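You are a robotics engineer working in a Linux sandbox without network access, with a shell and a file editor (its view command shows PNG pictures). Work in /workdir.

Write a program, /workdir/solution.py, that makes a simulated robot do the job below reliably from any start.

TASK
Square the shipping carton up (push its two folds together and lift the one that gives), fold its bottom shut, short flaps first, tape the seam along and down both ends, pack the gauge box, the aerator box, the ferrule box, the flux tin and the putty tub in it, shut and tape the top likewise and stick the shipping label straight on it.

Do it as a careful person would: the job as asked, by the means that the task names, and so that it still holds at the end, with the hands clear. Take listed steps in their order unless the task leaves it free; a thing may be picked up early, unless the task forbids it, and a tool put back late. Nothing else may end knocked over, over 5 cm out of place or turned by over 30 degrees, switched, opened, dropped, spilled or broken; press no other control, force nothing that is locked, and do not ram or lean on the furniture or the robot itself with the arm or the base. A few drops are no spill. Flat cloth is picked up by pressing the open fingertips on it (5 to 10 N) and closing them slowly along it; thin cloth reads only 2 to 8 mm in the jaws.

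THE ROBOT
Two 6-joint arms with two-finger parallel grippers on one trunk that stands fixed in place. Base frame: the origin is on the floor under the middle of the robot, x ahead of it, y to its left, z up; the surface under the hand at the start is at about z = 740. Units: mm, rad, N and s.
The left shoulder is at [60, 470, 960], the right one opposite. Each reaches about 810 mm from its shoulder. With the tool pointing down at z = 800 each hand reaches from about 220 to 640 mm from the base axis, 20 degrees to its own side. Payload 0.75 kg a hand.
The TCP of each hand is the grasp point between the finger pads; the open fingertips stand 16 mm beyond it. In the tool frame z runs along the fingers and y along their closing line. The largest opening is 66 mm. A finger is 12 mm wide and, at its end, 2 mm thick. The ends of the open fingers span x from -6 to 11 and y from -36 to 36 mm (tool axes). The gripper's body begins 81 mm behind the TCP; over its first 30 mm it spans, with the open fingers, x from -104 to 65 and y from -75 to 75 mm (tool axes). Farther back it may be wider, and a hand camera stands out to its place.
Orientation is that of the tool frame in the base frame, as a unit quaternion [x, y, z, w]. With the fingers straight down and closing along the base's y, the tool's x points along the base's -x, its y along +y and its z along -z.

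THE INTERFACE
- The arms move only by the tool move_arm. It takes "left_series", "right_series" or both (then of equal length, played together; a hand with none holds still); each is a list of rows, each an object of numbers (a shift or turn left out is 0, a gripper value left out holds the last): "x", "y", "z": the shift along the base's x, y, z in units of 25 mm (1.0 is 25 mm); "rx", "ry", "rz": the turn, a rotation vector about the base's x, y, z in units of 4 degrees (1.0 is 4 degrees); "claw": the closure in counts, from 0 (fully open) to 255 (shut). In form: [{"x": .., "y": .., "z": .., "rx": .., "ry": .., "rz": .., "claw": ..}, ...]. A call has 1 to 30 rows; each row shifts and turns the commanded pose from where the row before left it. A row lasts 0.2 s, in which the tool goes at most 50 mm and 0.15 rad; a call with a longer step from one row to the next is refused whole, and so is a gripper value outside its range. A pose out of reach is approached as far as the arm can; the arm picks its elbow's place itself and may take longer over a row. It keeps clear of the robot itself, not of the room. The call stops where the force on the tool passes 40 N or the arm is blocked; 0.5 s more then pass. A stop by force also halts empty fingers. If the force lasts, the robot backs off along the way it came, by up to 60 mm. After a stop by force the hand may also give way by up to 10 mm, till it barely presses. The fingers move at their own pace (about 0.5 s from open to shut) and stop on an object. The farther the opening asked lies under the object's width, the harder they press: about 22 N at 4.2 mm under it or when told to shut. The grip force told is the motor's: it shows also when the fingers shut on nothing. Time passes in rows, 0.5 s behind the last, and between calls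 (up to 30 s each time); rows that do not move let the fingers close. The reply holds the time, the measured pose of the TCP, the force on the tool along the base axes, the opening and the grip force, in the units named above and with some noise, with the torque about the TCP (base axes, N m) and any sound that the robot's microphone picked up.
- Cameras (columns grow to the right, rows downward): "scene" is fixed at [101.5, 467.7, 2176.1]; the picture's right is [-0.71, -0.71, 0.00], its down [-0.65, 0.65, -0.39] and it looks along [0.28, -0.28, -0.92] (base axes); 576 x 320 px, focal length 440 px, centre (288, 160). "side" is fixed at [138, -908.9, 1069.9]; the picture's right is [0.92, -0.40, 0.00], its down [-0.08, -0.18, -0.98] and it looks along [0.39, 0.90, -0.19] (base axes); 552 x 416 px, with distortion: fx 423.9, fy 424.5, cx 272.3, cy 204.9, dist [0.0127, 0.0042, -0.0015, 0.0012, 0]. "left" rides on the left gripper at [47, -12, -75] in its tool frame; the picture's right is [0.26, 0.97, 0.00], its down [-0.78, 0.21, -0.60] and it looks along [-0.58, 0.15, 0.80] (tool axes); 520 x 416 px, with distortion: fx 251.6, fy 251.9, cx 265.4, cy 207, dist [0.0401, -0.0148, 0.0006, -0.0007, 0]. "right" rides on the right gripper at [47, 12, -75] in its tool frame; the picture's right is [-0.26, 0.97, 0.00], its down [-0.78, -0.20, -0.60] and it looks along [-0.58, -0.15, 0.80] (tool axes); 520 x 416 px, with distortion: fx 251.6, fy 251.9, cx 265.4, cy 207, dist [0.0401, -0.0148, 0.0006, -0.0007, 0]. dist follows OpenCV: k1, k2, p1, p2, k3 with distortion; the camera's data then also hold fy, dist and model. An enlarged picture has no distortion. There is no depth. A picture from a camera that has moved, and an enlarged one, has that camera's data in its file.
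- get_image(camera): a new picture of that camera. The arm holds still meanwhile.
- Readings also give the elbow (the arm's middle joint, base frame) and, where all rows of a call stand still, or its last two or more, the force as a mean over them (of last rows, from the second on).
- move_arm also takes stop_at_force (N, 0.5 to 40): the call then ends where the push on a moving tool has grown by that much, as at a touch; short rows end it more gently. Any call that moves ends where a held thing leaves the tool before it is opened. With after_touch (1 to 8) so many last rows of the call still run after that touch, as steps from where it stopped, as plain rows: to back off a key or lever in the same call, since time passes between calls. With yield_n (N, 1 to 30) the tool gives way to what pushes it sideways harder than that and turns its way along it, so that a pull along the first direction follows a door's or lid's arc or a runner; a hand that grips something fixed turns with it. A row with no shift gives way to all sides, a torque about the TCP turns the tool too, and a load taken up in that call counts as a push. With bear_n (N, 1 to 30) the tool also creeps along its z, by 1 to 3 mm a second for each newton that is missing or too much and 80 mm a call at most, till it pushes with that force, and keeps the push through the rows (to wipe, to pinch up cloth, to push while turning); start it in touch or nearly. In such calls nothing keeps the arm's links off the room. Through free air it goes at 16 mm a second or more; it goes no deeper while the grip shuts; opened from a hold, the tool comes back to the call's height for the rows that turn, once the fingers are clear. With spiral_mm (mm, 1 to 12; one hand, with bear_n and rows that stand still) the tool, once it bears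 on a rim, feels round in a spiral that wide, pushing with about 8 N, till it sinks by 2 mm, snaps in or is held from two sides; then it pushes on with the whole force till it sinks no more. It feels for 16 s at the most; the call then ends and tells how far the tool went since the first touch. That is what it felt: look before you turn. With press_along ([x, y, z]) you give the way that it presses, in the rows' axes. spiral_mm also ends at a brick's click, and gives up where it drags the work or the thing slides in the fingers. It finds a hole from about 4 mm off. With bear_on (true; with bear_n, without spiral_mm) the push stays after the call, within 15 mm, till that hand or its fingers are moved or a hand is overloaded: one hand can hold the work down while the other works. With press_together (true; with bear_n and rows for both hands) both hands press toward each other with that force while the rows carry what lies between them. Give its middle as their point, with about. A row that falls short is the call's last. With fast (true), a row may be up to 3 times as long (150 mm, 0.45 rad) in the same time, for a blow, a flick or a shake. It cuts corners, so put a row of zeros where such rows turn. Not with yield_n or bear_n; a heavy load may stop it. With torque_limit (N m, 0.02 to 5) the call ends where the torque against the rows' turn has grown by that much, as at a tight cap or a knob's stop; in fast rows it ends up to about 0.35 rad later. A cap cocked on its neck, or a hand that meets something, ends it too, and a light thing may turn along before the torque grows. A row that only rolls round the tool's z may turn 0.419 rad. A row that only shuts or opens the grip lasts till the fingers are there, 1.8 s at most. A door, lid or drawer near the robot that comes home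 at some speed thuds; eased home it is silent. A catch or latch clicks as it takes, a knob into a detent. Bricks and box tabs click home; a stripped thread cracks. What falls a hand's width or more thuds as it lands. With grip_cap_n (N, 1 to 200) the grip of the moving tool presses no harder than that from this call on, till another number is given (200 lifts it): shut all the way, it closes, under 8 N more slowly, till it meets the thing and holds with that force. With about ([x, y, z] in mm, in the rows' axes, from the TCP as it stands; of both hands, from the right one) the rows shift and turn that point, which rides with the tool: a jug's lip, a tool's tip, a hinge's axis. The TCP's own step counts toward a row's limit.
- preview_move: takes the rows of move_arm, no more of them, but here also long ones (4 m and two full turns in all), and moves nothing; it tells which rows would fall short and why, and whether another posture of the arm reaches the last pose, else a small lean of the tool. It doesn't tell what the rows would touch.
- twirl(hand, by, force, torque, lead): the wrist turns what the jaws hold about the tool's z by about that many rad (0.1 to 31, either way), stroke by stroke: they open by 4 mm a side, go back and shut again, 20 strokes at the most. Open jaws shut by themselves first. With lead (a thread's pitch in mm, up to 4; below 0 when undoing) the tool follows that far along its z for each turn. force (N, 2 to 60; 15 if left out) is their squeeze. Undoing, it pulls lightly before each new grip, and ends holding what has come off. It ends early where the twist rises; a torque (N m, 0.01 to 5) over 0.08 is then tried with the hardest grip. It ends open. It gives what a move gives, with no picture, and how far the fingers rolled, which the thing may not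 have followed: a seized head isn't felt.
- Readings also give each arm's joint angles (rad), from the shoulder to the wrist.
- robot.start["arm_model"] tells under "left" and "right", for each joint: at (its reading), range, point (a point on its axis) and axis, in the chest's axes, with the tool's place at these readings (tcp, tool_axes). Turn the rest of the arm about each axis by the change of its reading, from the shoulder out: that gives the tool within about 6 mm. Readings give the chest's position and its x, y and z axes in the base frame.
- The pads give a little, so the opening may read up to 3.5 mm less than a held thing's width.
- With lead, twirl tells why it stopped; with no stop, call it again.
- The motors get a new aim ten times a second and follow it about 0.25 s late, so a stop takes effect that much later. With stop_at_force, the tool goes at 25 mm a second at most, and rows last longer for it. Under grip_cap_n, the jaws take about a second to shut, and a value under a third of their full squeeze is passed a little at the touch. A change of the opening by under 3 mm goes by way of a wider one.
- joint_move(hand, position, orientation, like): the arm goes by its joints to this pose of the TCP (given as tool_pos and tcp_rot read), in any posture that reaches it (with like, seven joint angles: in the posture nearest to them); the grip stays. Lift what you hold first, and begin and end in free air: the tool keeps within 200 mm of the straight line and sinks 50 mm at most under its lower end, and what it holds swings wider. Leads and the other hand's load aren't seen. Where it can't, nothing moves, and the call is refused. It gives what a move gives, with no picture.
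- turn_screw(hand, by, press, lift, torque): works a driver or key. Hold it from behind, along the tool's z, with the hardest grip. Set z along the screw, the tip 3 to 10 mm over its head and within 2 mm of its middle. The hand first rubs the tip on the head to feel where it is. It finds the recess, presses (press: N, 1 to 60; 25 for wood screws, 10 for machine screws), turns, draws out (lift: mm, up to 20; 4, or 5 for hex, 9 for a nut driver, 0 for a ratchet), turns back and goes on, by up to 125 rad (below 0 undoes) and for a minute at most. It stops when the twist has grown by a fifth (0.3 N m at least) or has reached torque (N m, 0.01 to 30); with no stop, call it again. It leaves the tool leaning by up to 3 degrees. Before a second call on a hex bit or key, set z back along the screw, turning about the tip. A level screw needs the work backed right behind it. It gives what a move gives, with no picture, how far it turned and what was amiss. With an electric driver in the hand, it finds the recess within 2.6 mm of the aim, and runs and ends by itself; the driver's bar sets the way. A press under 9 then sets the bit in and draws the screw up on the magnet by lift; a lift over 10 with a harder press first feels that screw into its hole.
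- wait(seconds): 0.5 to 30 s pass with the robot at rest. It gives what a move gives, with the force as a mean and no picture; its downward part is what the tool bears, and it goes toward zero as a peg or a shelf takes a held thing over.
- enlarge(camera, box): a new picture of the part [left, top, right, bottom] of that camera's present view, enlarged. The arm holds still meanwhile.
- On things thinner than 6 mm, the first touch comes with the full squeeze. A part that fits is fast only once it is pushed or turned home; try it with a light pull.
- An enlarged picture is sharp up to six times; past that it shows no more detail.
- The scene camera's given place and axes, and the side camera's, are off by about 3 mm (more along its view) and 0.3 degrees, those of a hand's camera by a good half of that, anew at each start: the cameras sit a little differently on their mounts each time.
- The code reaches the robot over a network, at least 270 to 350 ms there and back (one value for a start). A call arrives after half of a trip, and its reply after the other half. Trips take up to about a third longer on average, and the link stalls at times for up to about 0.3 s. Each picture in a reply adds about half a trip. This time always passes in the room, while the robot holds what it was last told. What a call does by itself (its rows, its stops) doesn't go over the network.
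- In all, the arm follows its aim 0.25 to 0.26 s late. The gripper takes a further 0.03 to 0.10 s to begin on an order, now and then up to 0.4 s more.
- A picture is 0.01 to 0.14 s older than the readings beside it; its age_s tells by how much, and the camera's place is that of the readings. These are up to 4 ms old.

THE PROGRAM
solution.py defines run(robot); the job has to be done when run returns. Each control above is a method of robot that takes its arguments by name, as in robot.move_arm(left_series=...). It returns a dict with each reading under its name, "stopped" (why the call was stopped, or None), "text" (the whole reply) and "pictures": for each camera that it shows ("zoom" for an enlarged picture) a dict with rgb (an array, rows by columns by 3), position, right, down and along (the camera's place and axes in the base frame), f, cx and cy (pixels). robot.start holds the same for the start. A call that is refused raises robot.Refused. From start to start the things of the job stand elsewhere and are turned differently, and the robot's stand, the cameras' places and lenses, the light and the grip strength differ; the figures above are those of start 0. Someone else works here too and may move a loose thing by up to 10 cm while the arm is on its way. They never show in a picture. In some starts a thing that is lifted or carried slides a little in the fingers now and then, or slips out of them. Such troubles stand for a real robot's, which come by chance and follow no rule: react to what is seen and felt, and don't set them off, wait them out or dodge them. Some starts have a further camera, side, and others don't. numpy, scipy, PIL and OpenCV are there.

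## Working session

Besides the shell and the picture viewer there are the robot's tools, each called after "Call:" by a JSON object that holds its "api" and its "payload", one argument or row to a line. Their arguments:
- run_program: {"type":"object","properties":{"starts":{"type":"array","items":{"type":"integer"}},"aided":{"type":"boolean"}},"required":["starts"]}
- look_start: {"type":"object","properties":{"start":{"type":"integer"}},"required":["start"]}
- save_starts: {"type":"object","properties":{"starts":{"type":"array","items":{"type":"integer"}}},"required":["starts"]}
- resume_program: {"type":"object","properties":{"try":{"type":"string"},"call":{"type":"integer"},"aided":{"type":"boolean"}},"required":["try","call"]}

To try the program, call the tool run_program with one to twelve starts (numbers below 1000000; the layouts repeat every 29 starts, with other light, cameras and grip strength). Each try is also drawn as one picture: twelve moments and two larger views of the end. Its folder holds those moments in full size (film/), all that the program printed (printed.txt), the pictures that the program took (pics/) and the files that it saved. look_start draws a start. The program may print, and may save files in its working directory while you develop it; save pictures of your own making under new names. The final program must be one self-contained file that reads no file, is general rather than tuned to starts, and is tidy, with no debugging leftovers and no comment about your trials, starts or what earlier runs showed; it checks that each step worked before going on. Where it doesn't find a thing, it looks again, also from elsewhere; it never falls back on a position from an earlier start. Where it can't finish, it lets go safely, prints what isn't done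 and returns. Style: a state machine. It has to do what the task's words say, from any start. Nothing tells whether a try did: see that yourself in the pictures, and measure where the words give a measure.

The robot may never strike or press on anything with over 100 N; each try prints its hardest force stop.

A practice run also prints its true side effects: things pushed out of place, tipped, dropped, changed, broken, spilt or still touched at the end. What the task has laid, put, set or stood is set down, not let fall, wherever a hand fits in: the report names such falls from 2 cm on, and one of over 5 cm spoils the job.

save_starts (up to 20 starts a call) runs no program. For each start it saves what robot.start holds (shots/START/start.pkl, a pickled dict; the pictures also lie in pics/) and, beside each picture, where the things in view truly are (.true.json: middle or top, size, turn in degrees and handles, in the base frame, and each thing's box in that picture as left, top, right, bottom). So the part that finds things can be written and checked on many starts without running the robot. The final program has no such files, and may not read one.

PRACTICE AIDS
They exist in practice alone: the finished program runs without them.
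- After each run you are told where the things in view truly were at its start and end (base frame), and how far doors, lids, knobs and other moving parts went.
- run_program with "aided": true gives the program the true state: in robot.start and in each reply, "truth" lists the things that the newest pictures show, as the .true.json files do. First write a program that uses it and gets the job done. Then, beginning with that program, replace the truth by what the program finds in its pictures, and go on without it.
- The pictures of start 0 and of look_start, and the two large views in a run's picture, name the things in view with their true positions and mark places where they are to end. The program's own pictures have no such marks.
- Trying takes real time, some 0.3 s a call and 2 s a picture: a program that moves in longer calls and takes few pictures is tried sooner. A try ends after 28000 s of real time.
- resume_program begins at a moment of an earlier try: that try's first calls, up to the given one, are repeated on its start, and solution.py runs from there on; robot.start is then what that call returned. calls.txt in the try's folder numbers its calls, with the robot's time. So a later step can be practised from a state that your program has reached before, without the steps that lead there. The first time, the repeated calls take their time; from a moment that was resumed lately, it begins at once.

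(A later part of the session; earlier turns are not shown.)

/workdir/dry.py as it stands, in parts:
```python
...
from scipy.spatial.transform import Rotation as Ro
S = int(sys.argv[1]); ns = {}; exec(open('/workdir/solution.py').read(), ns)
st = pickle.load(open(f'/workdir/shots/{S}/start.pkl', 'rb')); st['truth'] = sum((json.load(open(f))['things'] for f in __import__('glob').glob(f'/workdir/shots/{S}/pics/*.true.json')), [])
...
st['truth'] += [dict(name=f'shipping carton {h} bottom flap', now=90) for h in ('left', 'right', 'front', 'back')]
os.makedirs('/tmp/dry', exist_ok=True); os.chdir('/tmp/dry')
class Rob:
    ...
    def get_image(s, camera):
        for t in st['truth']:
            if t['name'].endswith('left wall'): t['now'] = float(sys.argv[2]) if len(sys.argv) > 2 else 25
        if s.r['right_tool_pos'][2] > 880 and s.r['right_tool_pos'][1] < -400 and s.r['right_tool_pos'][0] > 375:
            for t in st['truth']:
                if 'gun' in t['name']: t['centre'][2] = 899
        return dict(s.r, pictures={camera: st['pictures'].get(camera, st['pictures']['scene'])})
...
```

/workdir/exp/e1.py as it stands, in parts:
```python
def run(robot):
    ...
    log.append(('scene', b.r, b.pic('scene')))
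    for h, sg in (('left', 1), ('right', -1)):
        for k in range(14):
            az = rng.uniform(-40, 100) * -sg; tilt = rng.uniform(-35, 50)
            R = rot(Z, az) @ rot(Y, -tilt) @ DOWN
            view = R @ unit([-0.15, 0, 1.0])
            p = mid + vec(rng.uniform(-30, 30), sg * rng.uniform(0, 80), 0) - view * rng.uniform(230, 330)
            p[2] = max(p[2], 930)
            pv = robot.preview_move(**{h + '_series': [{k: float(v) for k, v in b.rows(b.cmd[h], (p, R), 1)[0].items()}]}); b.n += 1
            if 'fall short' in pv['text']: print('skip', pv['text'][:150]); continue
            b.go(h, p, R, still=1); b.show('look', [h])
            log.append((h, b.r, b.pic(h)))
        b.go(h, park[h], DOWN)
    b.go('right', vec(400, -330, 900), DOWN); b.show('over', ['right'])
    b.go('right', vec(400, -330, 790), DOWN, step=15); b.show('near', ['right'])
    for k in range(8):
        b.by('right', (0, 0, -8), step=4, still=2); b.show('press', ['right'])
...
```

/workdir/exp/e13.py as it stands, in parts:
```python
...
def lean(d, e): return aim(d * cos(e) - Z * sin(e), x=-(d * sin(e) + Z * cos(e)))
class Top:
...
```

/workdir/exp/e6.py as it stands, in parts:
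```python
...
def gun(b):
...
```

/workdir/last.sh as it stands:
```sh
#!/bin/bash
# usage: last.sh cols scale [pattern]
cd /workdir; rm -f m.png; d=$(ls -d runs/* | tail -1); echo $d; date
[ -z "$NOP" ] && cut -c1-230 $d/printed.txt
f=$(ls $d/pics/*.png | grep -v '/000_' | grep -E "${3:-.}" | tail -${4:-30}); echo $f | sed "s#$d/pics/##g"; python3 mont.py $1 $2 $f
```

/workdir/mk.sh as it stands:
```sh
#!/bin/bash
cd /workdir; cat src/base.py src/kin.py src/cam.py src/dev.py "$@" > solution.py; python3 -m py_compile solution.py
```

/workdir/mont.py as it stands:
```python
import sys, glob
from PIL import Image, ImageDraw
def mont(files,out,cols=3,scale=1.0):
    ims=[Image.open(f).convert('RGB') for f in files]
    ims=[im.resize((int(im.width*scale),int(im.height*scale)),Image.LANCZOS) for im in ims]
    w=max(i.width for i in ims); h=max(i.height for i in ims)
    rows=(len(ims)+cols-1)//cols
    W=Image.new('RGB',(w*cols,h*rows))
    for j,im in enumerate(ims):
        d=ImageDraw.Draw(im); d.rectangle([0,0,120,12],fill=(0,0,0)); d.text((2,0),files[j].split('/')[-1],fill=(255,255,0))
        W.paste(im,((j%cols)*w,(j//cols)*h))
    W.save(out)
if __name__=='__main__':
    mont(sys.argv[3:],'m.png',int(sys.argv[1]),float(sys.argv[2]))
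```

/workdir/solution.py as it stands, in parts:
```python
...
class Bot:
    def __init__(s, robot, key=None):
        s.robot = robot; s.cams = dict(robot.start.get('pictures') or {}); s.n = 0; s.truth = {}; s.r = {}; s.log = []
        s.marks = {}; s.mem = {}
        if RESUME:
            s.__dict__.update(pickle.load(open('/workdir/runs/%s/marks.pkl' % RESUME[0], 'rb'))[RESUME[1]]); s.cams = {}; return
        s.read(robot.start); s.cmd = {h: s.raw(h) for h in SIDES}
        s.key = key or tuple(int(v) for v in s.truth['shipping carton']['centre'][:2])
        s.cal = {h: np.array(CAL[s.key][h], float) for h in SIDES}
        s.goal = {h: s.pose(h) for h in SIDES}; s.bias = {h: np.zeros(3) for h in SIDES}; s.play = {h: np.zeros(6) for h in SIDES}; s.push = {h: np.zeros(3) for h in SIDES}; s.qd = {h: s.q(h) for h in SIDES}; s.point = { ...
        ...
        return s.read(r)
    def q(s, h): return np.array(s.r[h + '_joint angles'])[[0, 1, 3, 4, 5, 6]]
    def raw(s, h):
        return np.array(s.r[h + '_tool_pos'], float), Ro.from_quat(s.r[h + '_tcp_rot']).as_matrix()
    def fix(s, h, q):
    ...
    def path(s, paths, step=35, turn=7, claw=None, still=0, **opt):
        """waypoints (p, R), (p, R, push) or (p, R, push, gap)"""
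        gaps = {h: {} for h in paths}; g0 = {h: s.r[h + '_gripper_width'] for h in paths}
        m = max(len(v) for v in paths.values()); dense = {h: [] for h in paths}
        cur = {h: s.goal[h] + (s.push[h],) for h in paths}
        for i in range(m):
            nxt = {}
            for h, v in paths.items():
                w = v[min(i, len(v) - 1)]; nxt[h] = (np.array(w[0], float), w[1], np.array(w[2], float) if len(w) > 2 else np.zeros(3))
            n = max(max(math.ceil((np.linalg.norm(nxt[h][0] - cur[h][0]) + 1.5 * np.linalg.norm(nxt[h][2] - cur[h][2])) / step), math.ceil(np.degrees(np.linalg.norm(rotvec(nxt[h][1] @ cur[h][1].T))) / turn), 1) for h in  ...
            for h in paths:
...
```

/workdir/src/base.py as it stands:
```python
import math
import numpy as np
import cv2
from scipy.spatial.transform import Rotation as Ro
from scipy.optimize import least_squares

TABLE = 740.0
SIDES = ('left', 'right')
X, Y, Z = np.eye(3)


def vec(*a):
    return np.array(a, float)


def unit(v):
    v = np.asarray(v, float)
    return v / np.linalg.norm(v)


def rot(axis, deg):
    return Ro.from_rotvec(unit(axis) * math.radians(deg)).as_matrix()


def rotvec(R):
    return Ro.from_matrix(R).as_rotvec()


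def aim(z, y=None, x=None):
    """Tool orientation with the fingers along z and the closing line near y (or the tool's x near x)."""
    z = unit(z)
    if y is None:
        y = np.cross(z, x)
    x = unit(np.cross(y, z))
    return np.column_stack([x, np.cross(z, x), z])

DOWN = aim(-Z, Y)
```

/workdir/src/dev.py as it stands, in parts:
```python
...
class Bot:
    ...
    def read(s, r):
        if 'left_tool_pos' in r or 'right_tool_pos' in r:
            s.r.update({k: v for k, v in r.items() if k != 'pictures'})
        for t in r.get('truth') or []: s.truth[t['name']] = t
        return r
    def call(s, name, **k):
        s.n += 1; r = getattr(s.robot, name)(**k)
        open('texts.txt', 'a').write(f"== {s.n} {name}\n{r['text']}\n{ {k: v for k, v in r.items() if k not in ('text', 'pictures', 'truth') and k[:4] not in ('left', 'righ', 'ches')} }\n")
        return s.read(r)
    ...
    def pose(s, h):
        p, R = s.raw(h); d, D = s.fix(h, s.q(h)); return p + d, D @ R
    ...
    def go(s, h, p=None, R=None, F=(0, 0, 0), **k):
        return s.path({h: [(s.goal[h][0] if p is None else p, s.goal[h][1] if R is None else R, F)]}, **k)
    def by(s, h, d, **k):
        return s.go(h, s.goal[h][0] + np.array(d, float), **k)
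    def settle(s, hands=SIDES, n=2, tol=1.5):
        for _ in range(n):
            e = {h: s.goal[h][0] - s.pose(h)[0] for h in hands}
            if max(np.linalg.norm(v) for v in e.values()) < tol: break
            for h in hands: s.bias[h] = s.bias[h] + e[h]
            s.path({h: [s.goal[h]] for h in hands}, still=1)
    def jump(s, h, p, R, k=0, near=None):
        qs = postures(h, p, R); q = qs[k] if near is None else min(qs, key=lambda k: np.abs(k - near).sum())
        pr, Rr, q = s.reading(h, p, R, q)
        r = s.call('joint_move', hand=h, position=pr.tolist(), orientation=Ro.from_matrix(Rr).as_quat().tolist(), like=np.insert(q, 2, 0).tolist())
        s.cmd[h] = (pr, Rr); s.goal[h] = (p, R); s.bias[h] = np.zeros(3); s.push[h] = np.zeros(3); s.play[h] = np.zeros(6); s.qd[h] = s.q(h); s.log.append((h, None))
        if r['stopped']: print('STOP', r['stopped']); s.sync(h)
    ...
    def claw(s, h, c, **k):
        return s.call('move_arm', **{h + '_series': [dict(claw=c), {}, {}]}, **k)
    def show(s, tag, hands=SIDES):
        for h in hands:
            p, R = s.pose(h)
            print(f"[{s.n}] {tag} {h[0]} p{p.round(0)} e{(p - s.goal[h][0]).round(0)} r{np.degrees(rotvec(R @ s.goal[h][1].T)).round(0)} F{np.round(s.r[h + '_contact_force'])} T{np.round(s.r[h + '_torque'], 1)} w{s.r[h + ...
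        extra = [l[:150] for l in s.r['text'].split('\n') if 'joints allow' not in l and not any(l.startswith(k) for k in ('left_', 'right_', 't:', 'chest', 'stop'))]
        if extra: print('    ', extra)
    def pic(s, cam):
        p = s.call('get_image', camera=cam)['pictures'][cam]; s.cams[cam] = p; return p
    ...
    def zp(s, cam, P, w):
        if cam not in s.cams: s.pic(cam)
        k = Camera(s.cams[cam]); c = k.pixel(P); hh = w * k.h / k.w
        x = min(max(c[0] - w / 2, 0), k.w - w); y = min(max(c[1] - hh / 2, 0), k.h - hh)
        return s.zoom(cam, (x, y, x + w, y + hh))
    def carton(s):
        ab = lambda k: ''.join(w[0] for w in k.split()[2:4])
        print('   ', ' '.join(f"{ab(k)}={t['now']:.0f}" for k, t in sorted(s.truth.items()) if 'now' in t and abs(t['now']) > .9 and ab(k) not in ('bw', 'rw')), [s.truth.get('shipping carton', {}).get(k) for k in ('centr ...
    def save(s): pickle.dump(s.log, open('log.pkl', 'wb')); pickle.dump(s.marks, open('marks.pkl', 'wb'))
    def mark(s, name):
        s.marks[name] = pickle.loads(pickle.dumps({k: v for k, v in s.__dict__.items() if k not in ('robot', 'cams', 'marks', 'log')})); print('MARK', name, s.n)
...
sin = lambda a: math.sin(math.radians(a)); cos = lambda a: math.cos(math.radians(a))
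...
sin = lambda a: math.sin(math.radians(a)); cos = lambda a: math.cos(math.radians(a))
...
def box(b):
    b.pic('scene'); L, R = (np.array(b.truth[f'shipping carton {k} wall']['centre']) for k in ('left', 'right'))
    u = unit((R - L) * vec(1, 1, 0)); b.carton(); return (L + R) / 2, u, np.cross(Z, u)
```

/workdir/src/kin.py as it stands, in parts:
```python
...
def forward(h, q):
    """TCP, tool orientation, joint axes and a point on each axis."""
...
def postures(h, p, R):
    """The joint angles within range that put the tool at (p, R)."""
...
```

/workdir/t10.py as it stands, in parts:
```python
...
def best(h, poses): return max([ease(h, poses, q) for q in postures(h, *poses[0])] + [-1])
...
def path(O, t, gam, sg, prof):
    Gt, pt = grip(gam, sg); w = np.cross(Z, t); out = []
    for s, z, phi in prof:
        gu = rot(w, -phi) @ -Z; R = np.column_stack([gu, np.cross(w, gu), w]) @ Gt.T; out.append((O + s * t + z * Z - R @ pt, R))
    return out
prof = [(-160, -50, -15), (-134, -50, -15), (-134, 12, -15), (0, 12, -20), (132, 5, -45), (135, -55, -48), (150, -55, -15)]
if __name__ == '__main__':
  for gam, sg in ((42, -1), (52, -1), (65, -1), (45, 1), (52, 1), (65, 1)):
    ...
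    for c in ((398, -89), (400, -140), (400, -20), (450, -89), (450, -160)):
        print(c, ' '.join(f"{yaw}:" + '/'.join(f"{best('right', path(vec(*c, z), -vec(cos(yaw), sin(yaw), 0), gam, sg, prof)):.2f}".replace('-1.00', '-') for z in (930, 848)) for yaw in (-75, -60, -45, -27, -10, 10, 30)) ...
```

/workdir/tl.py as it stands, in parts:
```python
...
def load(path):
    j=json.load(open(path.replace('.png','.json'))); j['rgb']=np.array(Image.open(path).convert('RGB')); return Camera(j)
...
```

```bash
cd /workdir; cat > exp/gun.py <<'EOF'
def glide(b, h, p, R, via=None):
    """joint-space path to (p, R) in the same wrist branch"""
    q0 = b.q(h); q1 = min(postures(h, p, R), key=lambda k: np.abs(k - q0).sum() + 5 * (k[4] * q0[4] < 0)); n = int(np.abs(q1 - q0).max() / .12) + 2; W = []
    for t in np.linspace(0, 1, n)[1:]:
        q = q0 + (q1 - q0) * t
        if via is not None: q = q + np.array(via) * math.sin(math.pi * t)
        W.append(forward(h, q)[:2])
    print('glide', q0, q1, 'low', min(w[0][2] for w in W)); return b.path({h: W})
def take_gun(b, gam=48):
    h = 'right'; g = vec(cos(10), sin(10), 0); R = aim(-Z * sin(gam) + g * cos(gam), x=g); b.pic('scene'); H = np.array(b.truth['red tape gun']['handles'][0])
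    b.go(h, vec(330, -420, 1050)); R0 = aim(-Z * sin(70) + g * cos(70), x=g)
    b.jump(h, H + 170 * Z, R0, near=vec(0, 0, 2.5, .5, .6, 2.6)); print(b.q(h))
    b.go(h, H + 170 * Z + 20 * g - 40 * Y, R, step=20, turn=4); b.go(h, H + 75 * Z - 25 * Y + 10 * g, R, step=15); print(b.q(h)); b.pic(h)
    H = np.array(b.truth['red tape gun']['handles'][0]); P = H + 40 * g - 2 * Z
    b.go(h, P + 50 * Z, R, claw={h: 0}); b.settle([h]); b.go(h, P, step=10); b.settle([h]); b.claw(h, 255); b.show('shut', [h])
    b.path({h: [(P + 60 * Z - 15 * Y, R), (P + 200 * Z - 40 * Y, R)]}, step=15, still=3); print(b.q(h)); b.pic(h); t = b.truth['red tape gun']; print(t)
    p1, R1 = b.pose(h); G = rot(Z, t['yaw']) @ rot(Y, t['tilt']); b.point[h] = R1.T @ (np.array(t['centre']) + G @ vec(141.5, -50.5, 0) - p1); b.mem['Gt'] = R1.T @ G; print(b.point[h]); b.mark('gun')
def gunpose(b, c, t, phi, F=(0, 0, 0)):
    w = np.cross(Z, t); gu = rot(w, -phi) @ -Z; R = np.column_stack([gu, np.cross(w, gu), w]) @ b.mem['Gt'].T
    return (c - R @ b.point['right'], R, np.array(F, float))
def tape(b, p0=-15):
    h = 'right'; C, u, v = box(b); O = vec(C[0], C[1], C[2] + 54.2); t = -u
    P = lambda s, z, phi, F=(0, 0, 0): gunpose(b, O + s * t + z * Z, t, phi, F)
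    def look(s, w=150, z=0):
        b.show('', [h]); b.zp('side', O + s * t + z * Z, w); b.carton(); print('   ', {k: (v if 'gun' not in k else (v['centre'], v['yaw'], v['tilt'])) for k, v in b.truth.items() if 'tape' in k})
    glide(b, h, *P(-200, 40, p0)[:2]); look(-190, 200, 100)
    b.go(h, *P(-160, -50, p0)); b.settle([h]); look(-140, 100, -30); b.mark('ready')
    b.go(h, *P(-132, -50, p0, 4 * t), step=4, still=3); look(-130, 100, -30)
    b.go(h, *P(-132, -5, p0, 4 * t), step=4, still=1); look(-130, 100, -10)
    b.path({h: [P(-129, 8, p0, 2 * t - 2 * Z), P(-120, 12, p0, -4 * Z), P(-60, 12, p0, -4 * Z)]}, step=4, still=1); look(-100)
    b.go(h, *P(-30, 12, p0, -4 * Z), step=4, still=1); b.zp('scene', O, 150); b.mark('half')
EOF
cat > exp/e14.py <<'EOF'
def probe(b):
    h = 'right'; p0, R0 = b.cmd[h]
    for e, az in ((0, 0), (27, 25)):
        R = lean(vec(cos(az), sin(az), 0), e)
        for z in (850, 950, 1050, 1120, 1200):
            w = np.degrees(rotvec(R @ R0.T)) / 4; d = (vec(240, -100, z) + 200 * R[:, 2] - p0) / 25
            r = b.call('preview_move', right_series=[dict(x=d[0], y=d[1], z=d[2], rx=w[0], ry=w[1], rz=w[2])] + [dict(x=-.8)] * 14); print(e, z, r['text'][:200].replace('\n', ' '))
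def run(robot):
    global RESUME
    RESUME = ('021_start15', 'hold') if not DRY else None; b = Bot(robot)
    try:
        k = Top(b); b.by('right', -100 * k.v + 40 * Z)
        if not DRY: probe(b)
        b.go('left', b.goal['left'][0] + 60 * k.u, F=b.push['left'] + 6 * k.u, step=8, still=1); b.go('left', F=-14 * Z); b.show('drag', ['left']); Top(b)
        take_gun(b); tape(b)
    finally: b.save()
DRY = False
EOF
sed -n '1,6p' exp/e13.py > exp/top.py; ./mk.sh exp/top.py exp/gun.py exp/e14.py; sed -i "s/t\['centre'\]\[2\] = 899/t['centre'][2] = 969/; s/\[2\] > 880 and/[2] > 955 and s.r['right_tool_pos'][2] < 980 and/" dry.py; BOX=450,-115,876 YAW=-27 python3 dry.py 15 | uniq
```

```text
[-0.09 -0.32  2.36  0.16  0.8   2.77]
[-0.3  -0.03  2.73  2.2   0.39  0.55]
[-0.31 -0.35  2.42  0.72  0.52  2.12]
{'name': 'red tape gun', 'centre': [444, -441, 969], 'yaw': 10, 'tilt': 0, 'handles': [[355, -474, 769]]}
[143.56  -9.92 137.44]
MARK gun 18
glide [-0.31 -0.35  2.42  0.72  0.52  2.12] [ 0.39  0.35  0.99  0.41  1.05 -0.89] low 980.9017310011843
    {'red tape gun': ([444, -441, 969], 10, 0)}
MARK ready 25
    {'red tape gun': ([444, -441, 969], 10, 0)}
MARK half 33
```

Call:
{"api": "resume_program", "payload": {
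  "try": "021_start15",
  "call": 158,
  "aided": true
}}

```text
start 15: the program crashed; ended at 417 s after 30 calls; force stops 0; side effects: sold carton back bottom is still touched; sold carton front bottom is still touched; sold gun is still touched; picture: runs/022_start15/film.png
truly, at the start (base frame, mm): shipping carton middle [488.0, -7.0, 742.0], turned -87.0 degrees; gauge box middle [335.0, 358.0, 758.0], turned 168.0 degrees; shipping carton inside top [443.0, -10.0, 828.0], turned -87.0 degrees; aerator box middle [601.0, 275.0, 755.0], turned -17.0 degrees; ferrule box middle [498.0, 234.0, 754.0], turned 122.0 degrees; flux tin middle [503.0, 367.0, 752.0], turned -37.0 degrees; putty tub middle [379.0, 246.0, 759.0], turned 8.0 degrees; shipping label middle [698.0, -391.0, 815.0], turned -83.0 degrees; shipping carton front bottom flap middle [394.0, -12.0, 742.0], turned to 0.0 degrees (shut 90.0, open 0.0); shipping carton left bottom flap middle [396.0, 23.0, 749.0], turned to 0.0 degrees (shut 90.0, open 0.0); shipping carton back bottom flap middle [402.0, -182.0, 752.0], turned to 0.0 degrees (shut 90.0, open 0.0); shipping carton left wall middle [486.0, 28.0, 749.0], turned to 2.0 degrees (shut 90.0, open 0.0); shipping carton right bottom flap middle [408.0, -217.0, 745.0], turned to -0.0 degrees (shut 90.0, open 0.0); shipping carton back wall middle [496.0, -177.0, 752.0], turned to 178.0 degrees (shut 90.0, open 0.0); shipping carton right wall middle [498.0, -212.0, 745.0], turned to 2.0 degrees (shut 90.0, open 0.0); shipping carton left top flap middle [576.0, 32.0, 749.0], turned to 0.0 degrees (shut 90.0, open 0.0)
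truly, at the end (base frame, mm): shipping carton middle [411.0, -197.0, 876.0], turned -27.0 degrees; gauge box middle [335.0, 358.0, 758.0], turned 168.0 degrees; shipping carton inside top [451.0, -120.0, 921.0], turned -27.0 degrees; aerator box middle [601.0, 275.0, 755.0], turned -17.0 degrees; ferrule box middle [498.0, 180.0, 754.0], turned 124.0 degrees; flux tin middle [503.0, 367.0, 752.0], turned -37.0 degrees; putty tub middle [379.0, 246.0, 759.0], turned 8.0 degrees; shipping label middle [698.0, -391.0, 815.0], turned -83.0 degrees; shipping carton left bottom flap middle [381.0, -84.0, 923.0], turned to 90.0 degrees (shut 90.0, open 0.0); shipping carton left wall middle [343.0, -64.0, 876.0], turned to 89.8 degrees (shut 90.0, open 0.0); red tape gun middle [448.0, -520.0, 947.0], turned 10.0 degrees; shipping carton back bottom flap middle [471.0, -81.0, 927.0], turned to 90.3 degrees (shut 90.0, open 0.0); shipping carton front bottom flap middle [431.0, -159.0, 927.0], turned to 90.3 degrees (shut 90.0, open 0.0); shipping carton back wall middle [491.0, -43.0, 876.0], turned to 90.2 degrees (shut 90.0, open 0.0); shipping carton left top flap middle [342.0, -64.0, 786.0], turned to -0.2 degrees (shut 90.0, open 0.0); shipping carton right bottom flap middle [521.0, -156.0, 923.0], turned to 90.0 degrees (shut 90.0, open 0.0)
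truly, parts that move: shipping carton front bottom flap turns from 90 (shut) to 0 (open) degrees: 0 at the start, -1.1 to 90.3 on the way, 90.3 at the end; shipping carton left bottom flap turns from 90 (shut) to 0 (open) degrees: 0 at the start, 0 to 142.8 on the way, 90 at the end; shipping carton back bottom flap turns from 90 (shut) to 0 (open) degrees: 0 at the start, -1 to 90.3 on the way, 90.3 at the end; shipping carton left wall turns from 90 (shut) to 0 (open) degrees: 2 at the start, 2 to 89.8 on the way, 89.8 at the end; shipping carton right bottom flap turns from 90 (shut) to 0 (open) degrees: -0 at the start, -0 to 92.2 on the way, 90 at the end; shipping carton back wall turns from 90 (shut) to 0 (open) degrees: 178 at the start, 90.2 to 178 on the way, 90.2 at the end; shipping carton right wall turns from 90 (shut) to 0 (open) degrees: 2 at the start, 2 to 89.8 on the way, 89.8 at the end; shipping carton left top flap turns from 90 (shut) to 0 (open) degrees: 0 at the start, -0.3 to 0 on the way, -0.2 at the end
her arm; short by 18.0 mm and 0.07 rad; another posture of the arm reaches the last pose)
0 1120 every row is in reach
0 1200 every row is in reach
27 850 right hand would fall short: row 1, 4, 5, 6, 7, 8, 9, 10, 11, 12, 13, 14, 15 (row 1: the arm can't take that pose from this posture; short by 293.0 mm and 0.454 rad; no clear posture reaches the last 
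27 950 right hand would fall short: row 1, 2, 3, 4, 5, 6, 7, 8, 9, 10, 11, 12, 13, 14, 15 (row 1: the arm would meet the other arm; short by 60.0 mm and 0.105 rad; another posture of the arm reaches the last
27 1050 right hand would fall short: row 1, 2, 3, 4, 5, 6, 7, 8, 9, 10, 11, 12, 13, 14, 15 (row 1: the arm would meet the other arm; short by 28.0 mm and 0.052 rad; another posture of the arm reaches the last
27 1120 right hand would fall short: row 5, 6, 7, 8, 9, 10, 11, 12, 13, 14, 15 (row 5: the arm would meet the other arm; short by 20.0 mm and 0.0 rad; another posture of the arm reaches the last pose)
27 1200 every row is in reach
[172] drag l p[370. -73. 946.] e[-3.  2. -1.] r[ 0. -0. -0.] F[-3.  9. 18.] T[-0.4  0.  -0.4] w65.3
    bb=90 fb=90 lb=90 lw=90 rb=90 [[411.0, -196.0, 876.0], -27.0, 90]
[-0.28 -0.28  2.33  0.24  0.83  2.54]
[-0.5   0.01  2.67  1.89  0.45  0.69]
[185] shut r p[ 394. -510.  765.] e[-4. -1. -2.] r[0. 1. 0.] F[2. 0. 0.] T[-0.2 -0.1 -0.1] w21.5
[-0.48 -0.28  2.39  0.81  0.62  1.91]
{'name': 'red tape gun', 'centre': [447.0, -520.0, 947.0], 'size': [307.0, 125.0, 58.0], 'yaw': 10.0, 'tilt': 16, 'foot_top_z': [876.0, 1018.0], 'handles': [[362.0, -553.0, 973.0]]}
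[116.39  35.85 164.4 ]
MARK gun 187
    bb=90 fb=90 lb=90 lw=90 rb=90 [[411.0, -197.0, 876.0], -27.0, 90]
Traceback (most recent call last):
  File "solution.py", line 383, in run
    take_gun(b); tape(b)
                 ~~~~^^^
  File "solution.py", line 363, in tape
    glide(b, h, *P(-200, 40, p0)[:2]); look(-190, 200, 100)
    ~~~~~^^^^^^^^^^^^^^^^^^^^^^^^^^^^
  File "solution.py", line 340, in glide
    q0 = b.q(h); q1 = min(postures(h, p, R), key=lambda k: np.abs(k - q0).sum() + 5 * (k[4] * q0[4] < 0)); n = int(np.abs(q1 - q0).max() / .12) + 2; W = []
                      ~~~^^^^^^^^^^^^^^^^^^^^^^^^^^^^^^^^^^^^^^^^^^^^^^^^^^^^^^^^^^^^^^^^^^^^^^^^^^^^^^^^
ValueError: min() iterable argument is empty
```

```bash
cd /workdir; ls runs | tail -3; head -6 runs/022_start15/printed.txt | cut -c1-260; NOP=1 ./last.sh 2 1 'right|scene'
```

```text
020_start15
021_start15
022_start15
    bb=90 fb=90 ft=1 lb=90 lw=90 rb=90 [[362.0, -167.0, 876.0], -27.0, 90]
0 850 right hand would fall short: row 4, 5, 6, 7, 8, 9, 10, 11, 12, 13, 14, 15 (row 4: the arm would meet the robot's body; short by 9.0 mm and 0.0 rad; no clear posture reaches the last pose from here; it
0 950 right hand would fall short: row 1, 2, 3, 4, 5, 6, 7, 8, 9, 10, 11, 12, 13, 14, 15 (row 1: the arm would meet the other arm; short by 30.0 mm and 0.105 rad; another posture of the arm reaches the last
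0 1050 right hand would fall short: row 1, 2, 3, 7, 8, 9, 10, 11, 12, 13, 14, 15 (row 1: the arm would meet the other arm; short by 18.0 mm and 0.07 rad; another posture of the arm reaches the last pose)
0 1120 every row is in reach
0 1200 every row is in reach
runs/022_start15
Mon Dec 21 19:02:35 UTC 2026
196_scene.png 210_scene.png 211_scene.png 216_right.png 225_right.png 226_scene.png
```

View /workdir/m.png

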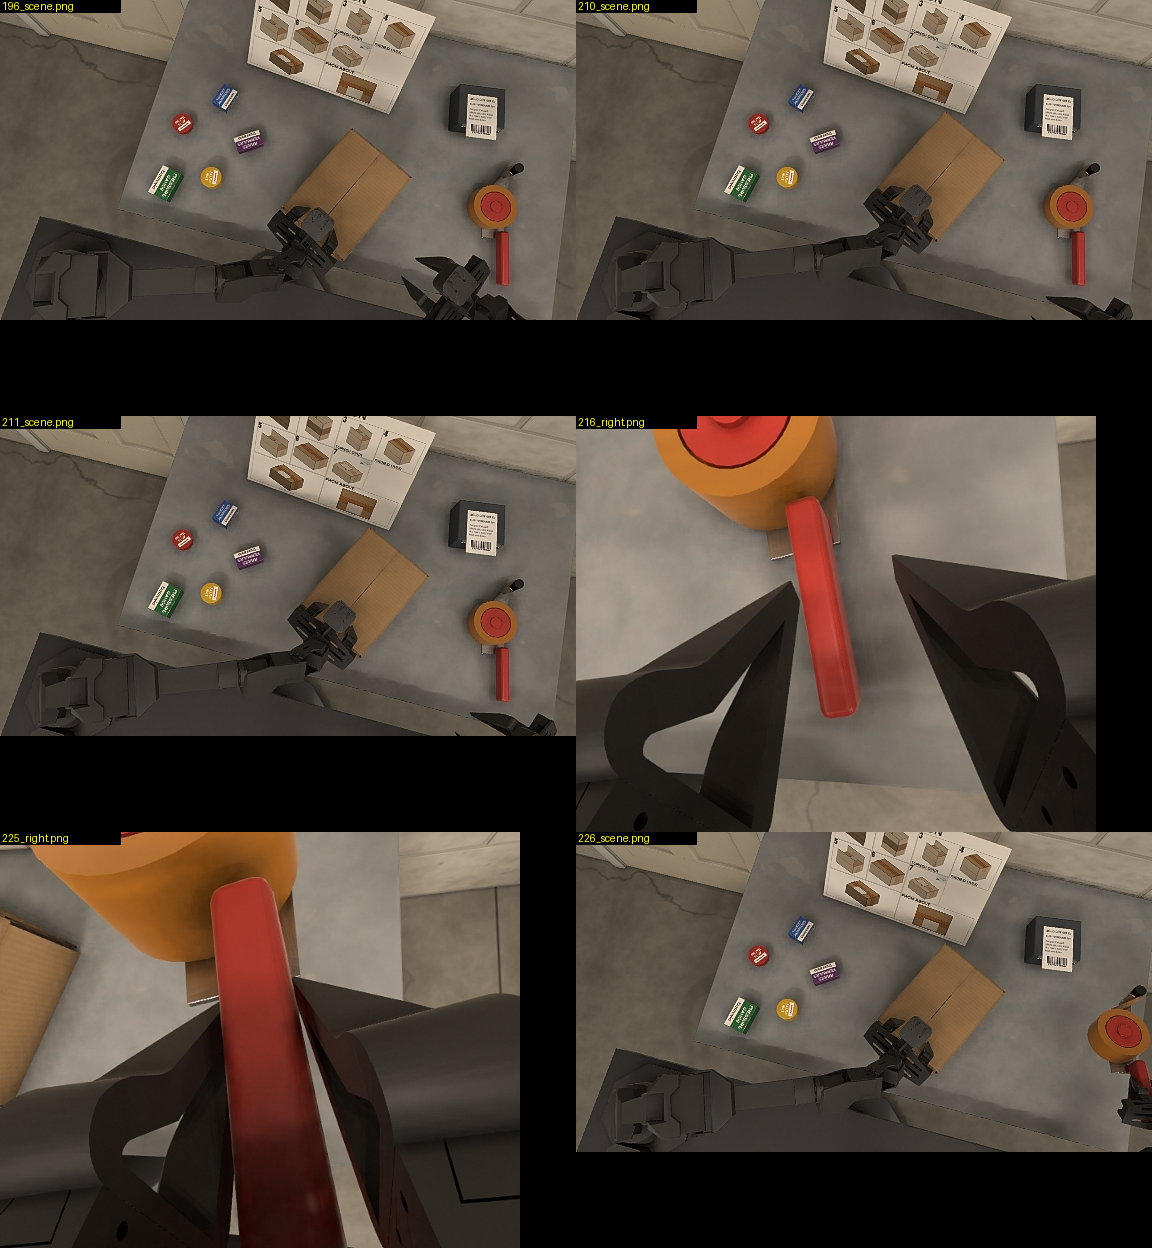

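```bash
cd /workdir
cat > t11.py <<'EOF'
exec(open('t10.py').read().split("if __name__")[0])
for gam, sg in ((32, 1),):
    for c in ((398, -89), (400, -140), (400, -20), (450, -120), (450, -180), (420, -220)):
        print(c, ' '.join(f"{yaw}:" + '/'.join(f"{best('right', path(vec(*c, z), -vec(cos(yaw), sin(yaw), 0), gam, sg, prof)):.2f}".replace('-1.00', '-') for z in (930, 848)) for yaw in (-90, -75, -60, -45, -27, -10, 10, 30)))
for z in (930, 848):
    for p, R in path(vec(451, -120, z), -vec(cos(-27), sin(-27), 0), 32, 1, [(-180, 20, -25)] + prof): print(z, p.round(), (p - 200 * R[:, 2]).round(), postures('right', p, R)[:1])
EOF
python3 t11.py | sed 's/array//g'
```

```text
(398, -89) -90:-/- -75:-/- -60:-/- -45:-/0.28 -27:0.73/0.62 -10:0.45/0.51 10:-/0.26 30:-/-
(400, -140) -90:-/- -75:-/- -60:-/- -45:0.51/0.52 -27:0.82/0.60 -10:0.65/0.47 10:0.21/0.25 30:-/0.19
(400, -20) -90:-/- -75:-/- -60:-/- -45:-/- -27:0.35/0.50 -10:-/0.52 10:-/- 30:-/-
(450, -120) -90:-/- -75:-/- -60:-/- -45:0.28/0.43 -27:0.53/0.62 -10:-/0.43 10:-/- 30:-/-
(450, -180) -90:-/- -75:-/- -60:-/0.26 -45:0.66/0.57 -27:0.72/0.56 -10:0.41/0.39 10:-/- 30:-/-
(420, -220) -90:-/- -75:-/- -60:0.40/0.49 -45:0.66/0.53 -27:0.82/0.55 -10:0.71/0.43 10:0.40/0.20 30:-/0.21
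930 [ 565. -178. 1141.] [ 453. -240. 1295.] [([ 0.53,  0.37,  0.94, -0.02,  1.14, -0.7 ])]
930 [ 577. -184. 1077.] [ 490. -259. 1241.] [([ 0.46,  0.44,  1.02,  0.16,  1.09, -0.75])]
930 [ 554. -173. 1077.] [ 467. -247. 1241.] [([ 0.5 ,  0.37,  1.12,  0.14,  1.05, -0.71])]
930 [ 554. -173. 1139.] [ 467. -247. 1303.] [([ 0.5 ,  0.43,  0.82,  0.12,  1.29, -0.67])]
930 [ 420. -104. 1137.] [ 320. -172. 1296.] [([ 0.85,  0.13,  1.28, -0.17,  1.1 , -0.32])]
930 [ 232.   -8. 1097.] [  77.  -48. 1217.] [([ 1.53,  0.22,  1.43, -0.92,  1.29,  0.37])]
930 [ 222.   -3. 1030.] [  61.  -40. 1144.] [([ 1.57,  0.29,  1.58, -1.02,  1.22,  0.57])]
930 [ 301.  -44. 1072.] [ 214. -118. 1236.] [([ 1.16,  0.08,  1.55, -0.31,  0.97,  0.09])]
848 [ 565. -178. 1059.] [ 453. -240. 1213.] [([ 0.53,  0.34,  1.27, -0.02,  0.84, -0.69])]
848 [ 577. -184.  995.] [ 490. -259. 1159.] [([ 0.46,  0.44,  1.28,  0.19,  0.83, -0.81])]
848 [ 554. -173.  995.] [ 467. -247. 1159.] [([ 0.5 ,  0.39,  1.37,  0.17,  0.79, -0.75])]
848 [ 554. -173. 1057.] [ 467. -247. 1221.] [([ 0.5 ,  0.37,  1.19,  0.14,  0.98, -0.72])]
848 [ 420. -104. 1055.] [ 320. -172. 1214.] [([ 0.85,  0.13,  1.56, -0.21,  0.83, -0.26])]
848 [ 232.   -8. 1015.] [  77.  -48. 1135.] [([ 1.53,  0.27,  1.63, -1.  ,  1.14,  0.6 ])]
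848 [222.  -3. 948.] [  61.  -40. 1062.] [([ 1.57,  0.4 ,  1.71, -1.11,  1.1 ,  0.79])]
848 [301. -44. 990.] [ 214. -118. 1154.] [([ 1.16,  0.13,  1.76, -0.39,  0.72,  0.21])]
```

```bash
cd /workdir; python3 - <<'EOF'
s = open('exp/gun.py').read()
s = s.replace("glide(b, h, *P(-200, 40, p0)[:2]); look(-190, 200, 100)", "glide(b, h, *P(-175, 20, -25)[:2], via=(0, -.1, -.1, 0, 0, 0)); look(-170, 200, 100)")
s = s.replace("print('glide', q0, q1, 'low', min(w[0][2] for w in W))", "print('glide', q0, q1, [(w[0] + w[1] @ b.point[h]).round() for w in W[::5]])")
s = s.replace("b.zp('scene', O, 150); b.mark('half')", "b.zp('scene', O, 150); b.mark('half')")
open('exp/gun.py', 'w').write(s)
EOF
cat > exp/e14.py <<'EOF'
def run(robot):
    global RESUME
    RESUME = ('022_start15', 'gun'); b = Bot(robot)
    try: tape(b)
    finally: b.save()
EOF
./mk.sh exp/top.py exp/gun.py exp/e14.py
cat > dryr.py <<'EOF'
"""Kinematic dry run of a resume experiment."""
import sys, pickle, re, numpy as np, os
from scipy.spatial.transform import Rotation as Ro
src = open('/workdir/solution.py').read(); ns = {}; exec(src, ns)
run, mark = re.findall(r"RESUME = \('(\w+)', '(\w+)'\)", src)[-1]; M = pickle.load(open(f'/workdir/runs/{run}/marks.pkl', 'rb'))[mark]
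st = pickle.load(open(f"/workdir/shots/{int(run.split('start')[1]) % 29}/start.pkl", 'rb'))
os.makedirs('/tmp/dry', exist_ok=True); os.chdir('/tmp/dry')
class Rob:
    start = st; Refused = Exception
    def __init__(s):
        s.r = dict(M['r']); s.r['stopped'] = None; s.r['text'] = ''; s.r.pop('truth', None)
        for h in ('left', 'right'): s.put(h, *M['cmd'][h])
    def put(s, h, p, R, q=None):
        q = np.array(s.r[h + '_joint angles'])[[0, 1, 3, 4, 5, 6]] if q is None else q; f = ns['postures'](h, p, R)
        if f: q = min(f, key=lambda k: np.abs(k - q).sum())
        s.r[h + '_tool_pos'] = p; s.r[h + '_tcp_rot'] = Ro.from_matrix(R).as_quat(); s.r[h + '_joint angles'] = np.insert(q, 2, 0)
    def move_arm(s, **k):
        for h in ('left', 'right'):
            for w in k.get(h + '_series', []):
                s.put(h, np.array(s.r[h + '_tool_pos']) + 25 * np.array([w.get(a, 0) for a in 'xyz']), Ro.from_rotvec(np.radians([4 * w.get('r' + a, 0) for a in 'xyz'])).as_matrix() @ Ro.from_quat(s.r[h + '_tcp_rot']).as_matrix())
                if 'claw' in w: s.r[h + '_gripper_width'] = 66 * (1 - w['claw'] / 255)
        return dict(s.r)
    def joint_move(s, hand, position, orientation, like): s.put(hand, np.array(position), Ro.from_quat(orientation).as_matrix(), np.array(like)[[0, 1, 3, 4, 5, 6]]); return dict(s.r)
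    def get_image(s, camera): return dict(s.r, pictures={camera: st['pictures'].get(camera, st['pictures']['scene'])})
    def enlarge(s, camera, box): return dict(s.r, pictures={'zoom': None})
    def wait(s, seconds): return dict(s.r)
ns['Bot'].show = lambda *a: None; ns['Bot'].carton = lambda *a: None
ns['DRY'] = True; ns['run'](Rob())
EOF
python3 dryr.py | grep -v "red tape" | sed 's/array//g'
```

```text
glide [-0.49 -0.3   2.36  0.81  0.63  1.91] [ 0.6   0.31  1.03 -0.04  1.08 -0.64] [([ 616., -516.,  962.]), ([ 627., -335., 1044.]), ([ 580., -229., 1039.]), ([ 556., -199.,  990.]), ([ 575., -187.,  953.])]
MARK ready 196
MARK half 204
```

Call:
{"api": "resume_program", "payload": {
  "try": "022_start15",
  "call": 187,
  "aided": true
}}

```text
start 15: the program ran to its end; ended at 450 s after 17 calls; force stops 0; side effects: sold carton back bottom is still touched; sold carton front bottom is still touched; sold gun is still touched; picture: runs/023_start15/film.png
truly, at the start (base frame, mm): shipping carton middle [488.0, -7.0, 742.0], turned -87.0 degrees; gauge box middle [335.0, 358.0, 758.0], turned 168.0 degrees; shipping carton inside top [443.0, -10.0, 828.0], turned -87.0 degrees; aerator box middle [601.0, 275.0, 755.0], turned -17.0 degrees; ferrule box middle [498.0, 234.0, 754.0], turned 122.0 degrees; flux tin middle [503.0, 367.0, 752.0], turned -37.0 degrees; putty tub middle [379.0, 246.0, 759.0], turned 8.0 degrees; shipping label middle [698.0, -391.0, 815.0], turned -83.0 degrees; shipping carton front bottom flap middle [394.0, -12.0, 742.0], turned to 0.0 degrees (shut 90.0, open 0.0); shipping carton left bottom flap middle [396.0, 23.0, 749.0], turned to 0.0 degrees (shut 90.0, open 0.0); shipping carton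 back bottom flap middle [402.0, -182.0, 752.0], turned to 0.0 degrees (shut 90.0, open 0.0); shipping carton left wall middle [486.0, 28.0, 749.0], turned to 2.0 degrees (shut 90.0, open 0.0); shipping carton right bottom flap middle [408.0, -217.0, 745.0], turned to -0.0 degrees (shut 90.0, open 0.0); shipping carton back wall middle [496.0, -177.0, 752.0], turned to 178.0 degrees (shut 90.0, open 0.0); shipping carton right wall middle [498.0, -212.0, 745.0], turned to 2.0 degrees (shut 90.0, open 0.0); shipping carton left top flap middle [576.0, 32.0, 749.0], turned to 0.0 degrees (shut 90.0, open 0.0)
truly, at the end (base frame, mm): shipping carton middle [408.0, -198.0, 876.0], turned -27.0 degrees; gauge box middle [335.0, 358.0, 758.0], turned 168.0 degrees; shipping carton inside top [448.0, -121.0, 921.0], turned -27.0 degrees; aerator box middle [601.0, 275.0, 755.0], turned -17.0 degrees; ferrule box middle [498.0, 180.0, 754.0], turned 124.0 degrees; flux tin middle [503.0, 367.0, 752.0], turned -37.0 degrees; putty tub middle [379.0, 246.0, 759.0], turned 8.0 degrees; shipping label middle [698.0, -391.0, 815.0], turned -83.0 degrees; shipping carton left bottom flap middle [378.0, -85.0, 923.0], turned to 90.1 degrees (shut 90.0, open 0.0); shipping carton left wall middle [339.0, -66.0, 876.0], turned to 89.8 degrees (shut 90.0, open 0.0); red tape gun middle [476.0, -115.0, 1091.0], turned -22.0 degrees; shipping carton back bottom flap middle [468.0, -82.0, 927.0], turned to 90.3 degrees (shut 90.0, open 0.0); shipping carton front bottom flap middle [428.0, -160.0, 927.0], turned to 90.3 degrees (shut 90.0, open 0.0); shipping carton back wall middle [487.0, -44.0, 876.0], turned to 90.2 degrees (shut 90.0, open 0.0); shipping carton left top flap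 middle [339.0, -66.0, 786.0], turned to -0.2 degrees (shut 90.0, open 0.0); shipping carton right bottom flap middle [518.0, -157.0, 923.0], turned to 90.1 degrees (shut 90.0, open 0.0)
truly, parts that move: shipping carton front bottom flap turns from 90 (shut) to 0 (open) degrees: 0 at the start, 0 to 90.3 on the way, 90.3 at the end; shipping carton left bottom flap turns from 90 (shut) to 0 (open) degrees: 0 at the start, 0 to 90.1 on the way, 90.1 at the end; shipping carton back bottom flap turns from 90 (shut) to 0 (open) degrees: 0 at the start, 0 to 90.3 on the way, 90.3 at the end; shipping carton left wall turns from 90 (shut) to 0 (open) degrees: 2 at the start, 2 to 89.8 on the way, 89.8 at the end; shipping carton right bottom flap turns from 90 (shut) to 0 (open) degrees: -0 at the start, -0 to 90.1 on the way, 90.1 at the end; shipping carton back wall turns from 90 (shut) to 0 (open) degrees: 178 at the start, 90.2 to 178 on the way, 90.2 at the end; shipping carton right wall turns from 90 (shut) to 0 (open) degrees: 2 at the start, 2 to 2 on the way, 2 at the end; shipping carton left top flap turns from 90 (shut) to 0 (open) degrees: 0 at the start, -0.3 to 0 on the way, -0.2 at the end
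    bb=90 fb=90 lb=90 lw=90 rb=90 [[411.0, -197.0, 876.0], -27.0, 90]
glide [-0.48 -0.28  2.39  0.81  0.62  1.91] [ 0.6   0.31  1.03 -0.04  1.08 -0.64] [array([ 608., -508.,  936.]), array([ 623., -331., 1024.]), array([ 577., -227., 1026.]), array([ 554., -199.,  984.]), array([ 575., -187.,  952.])]
[190]  r p[ 536. -154. 1127.] e[ -0.  -2. -20.] r[-2.  3. -0.] F[-6. -4. -7.] T[ 0.1  0.5 -0.1] w21.9
    bb=90 fb=90 lb=90 lw=90 rb=90 [[411.0, -197.0, 876.0], -27.0, 90]
    {'red tape gun': ([579.0, -174.0, 1070.0], -17.0, 93)}
[195]  r p[ 556. -162. 1082.] e[ 2. -1. -1.] r[-2.  2. -1.] F[-4. -5. -9.] T[ 0.1 -0.3  0. ] w21.9
    bb=90 fb=90 lb=90 lw=90 rb=90 [[411.0, -197.0, 876.0], -27.0, 90]
    {'red tape gun': ([589.0, -179.0, 1019.0], -15.0, 93)}
MARK ready 196
[197]  r p[ 541. -160. 1082.] e[ 12. -11.  -2.] r[-1.  2. -4.] F[20.  0. -1.] T[-0.4 -1.4 -0.2] w22.7
    bb=90 fb=90 lb=90 lw=90 rb=90 [[409.0, -198.0, 877.0], -27.0, 90]
    {'red tape gun': ([577.0, -179.0, 1020.0], -18.0, 94)}
[199]  r p[ 536. -152. 1130.] e[ 7. -3.  1.] r[-1.  3. -3.] F[ -6. -12. -13.] T[-0.7 -1.6 -0.2] w23.0
    bb=90 fb=90 lb=90 lw=90 rb=90 [[407.0, -200.0, 878.0], -27.0, 90]
    {'red tape gun': ([573.0, -171.0, 1068.0], -20.0, 93)}
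[201]  r p[ 466. -110. 1152.] e[2. 8. 6.] r[-2.  2. -0.] F[12.  6.  8.] T[-0.2 -0.1  0.1] w22.7
     ['heard: rip, rip']
    bb=90 fb=90 lb=90 lw=90 rb=90 [[408.0, -198.0, 876.0], -27.0, 90]
    {'red tape gun': ([504.0, -128.0, 1091.0], -22.0, 91)}
MARK half 204
```

```bash
cd /workdir; NOP=1 ./last.sh 3 0.8 'zoom'
```

```text
runs/023_start15
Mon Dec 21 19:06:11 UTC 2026
232_zoom.png 236_zoom.png 238_zoom.png 241_zoom.png 243_zoom.png 245_zoom.png
```

View /workdir/m.png

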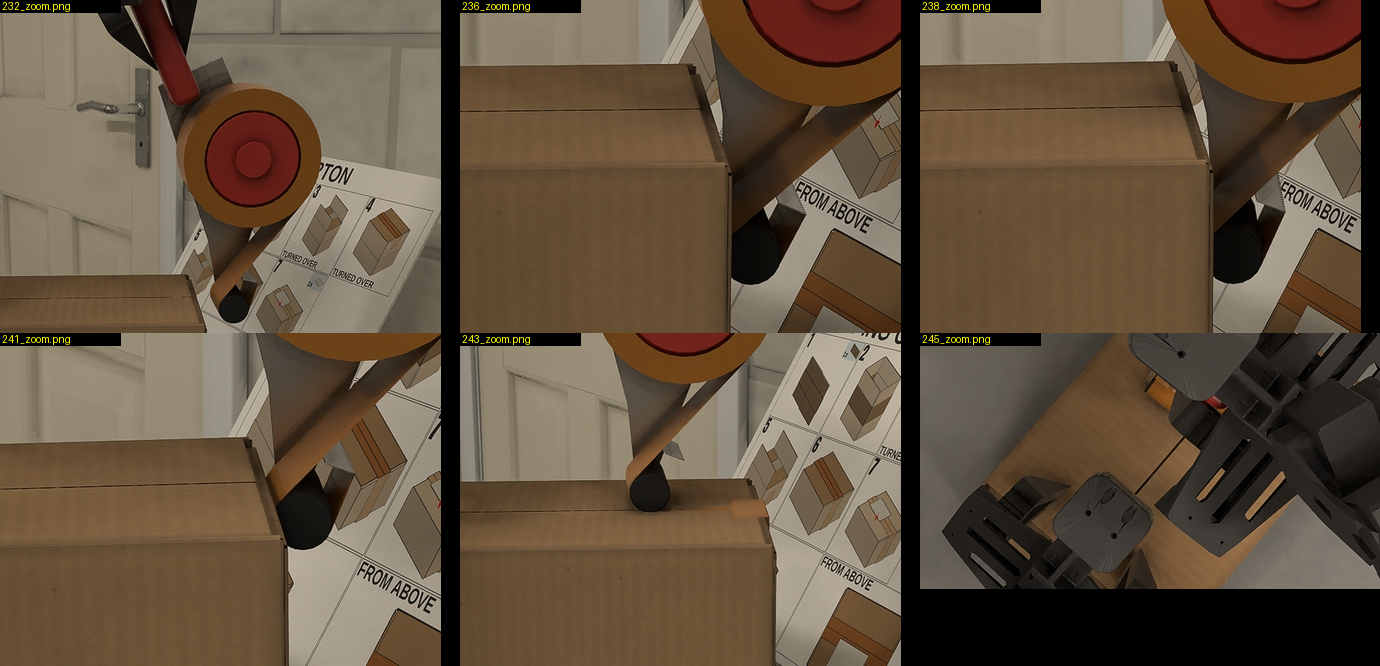

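```bash
cd /workdir; python3 - <<'EOF'
from PIL import Image, ImageEnhance
d = 'runs/023_start15/pics/'
a = Image.open(d + '243_zoom.png').convert('RGB').crop((180, 120, 420, 300)).resize((720, 540), Image.BICUBIC)
b = Image.open(d + '241_zoom.png').convert('RGB').crop((260, 100, 500, 280)).resize((720, 540), Image.BICUBIC)
m = Image.new('RGB', (1440, 540)); m.paste(b, (0, 0)); m.paste(a, (720, 0)); ImageEnhance.Brightness(m).enhance(1.7).save('m.png')
EOF
grep -v -E "^(left_|right_|chest|t:|\{|left j|right j)" runs/023_start15/texts.txt | cut -c1-200 | tail -22
```

```text
stops so far: 1
== 195 move_arm
stops so far: 1
== 196 enlarge
5.52 times; it has an f, cx and cy of its own
== 197 move_arm
stops so far: 1
== 198 enlarge
5.52 times; it has an f, cx and cy of its own
== 199 move_arm
stops so far: 1
== 200 enlarge
5.52 times; it has an f, cx and cy of its own
== 201 move_arm
heard: rip, rip
stops so far: 1
== 202 enlarge
3.68 times; it has an f, cx and cy of its own
== 203 move_arm
stops so far: 1
== 204 enlarge
3.84 times; it has an f, cx and cy of its own
```

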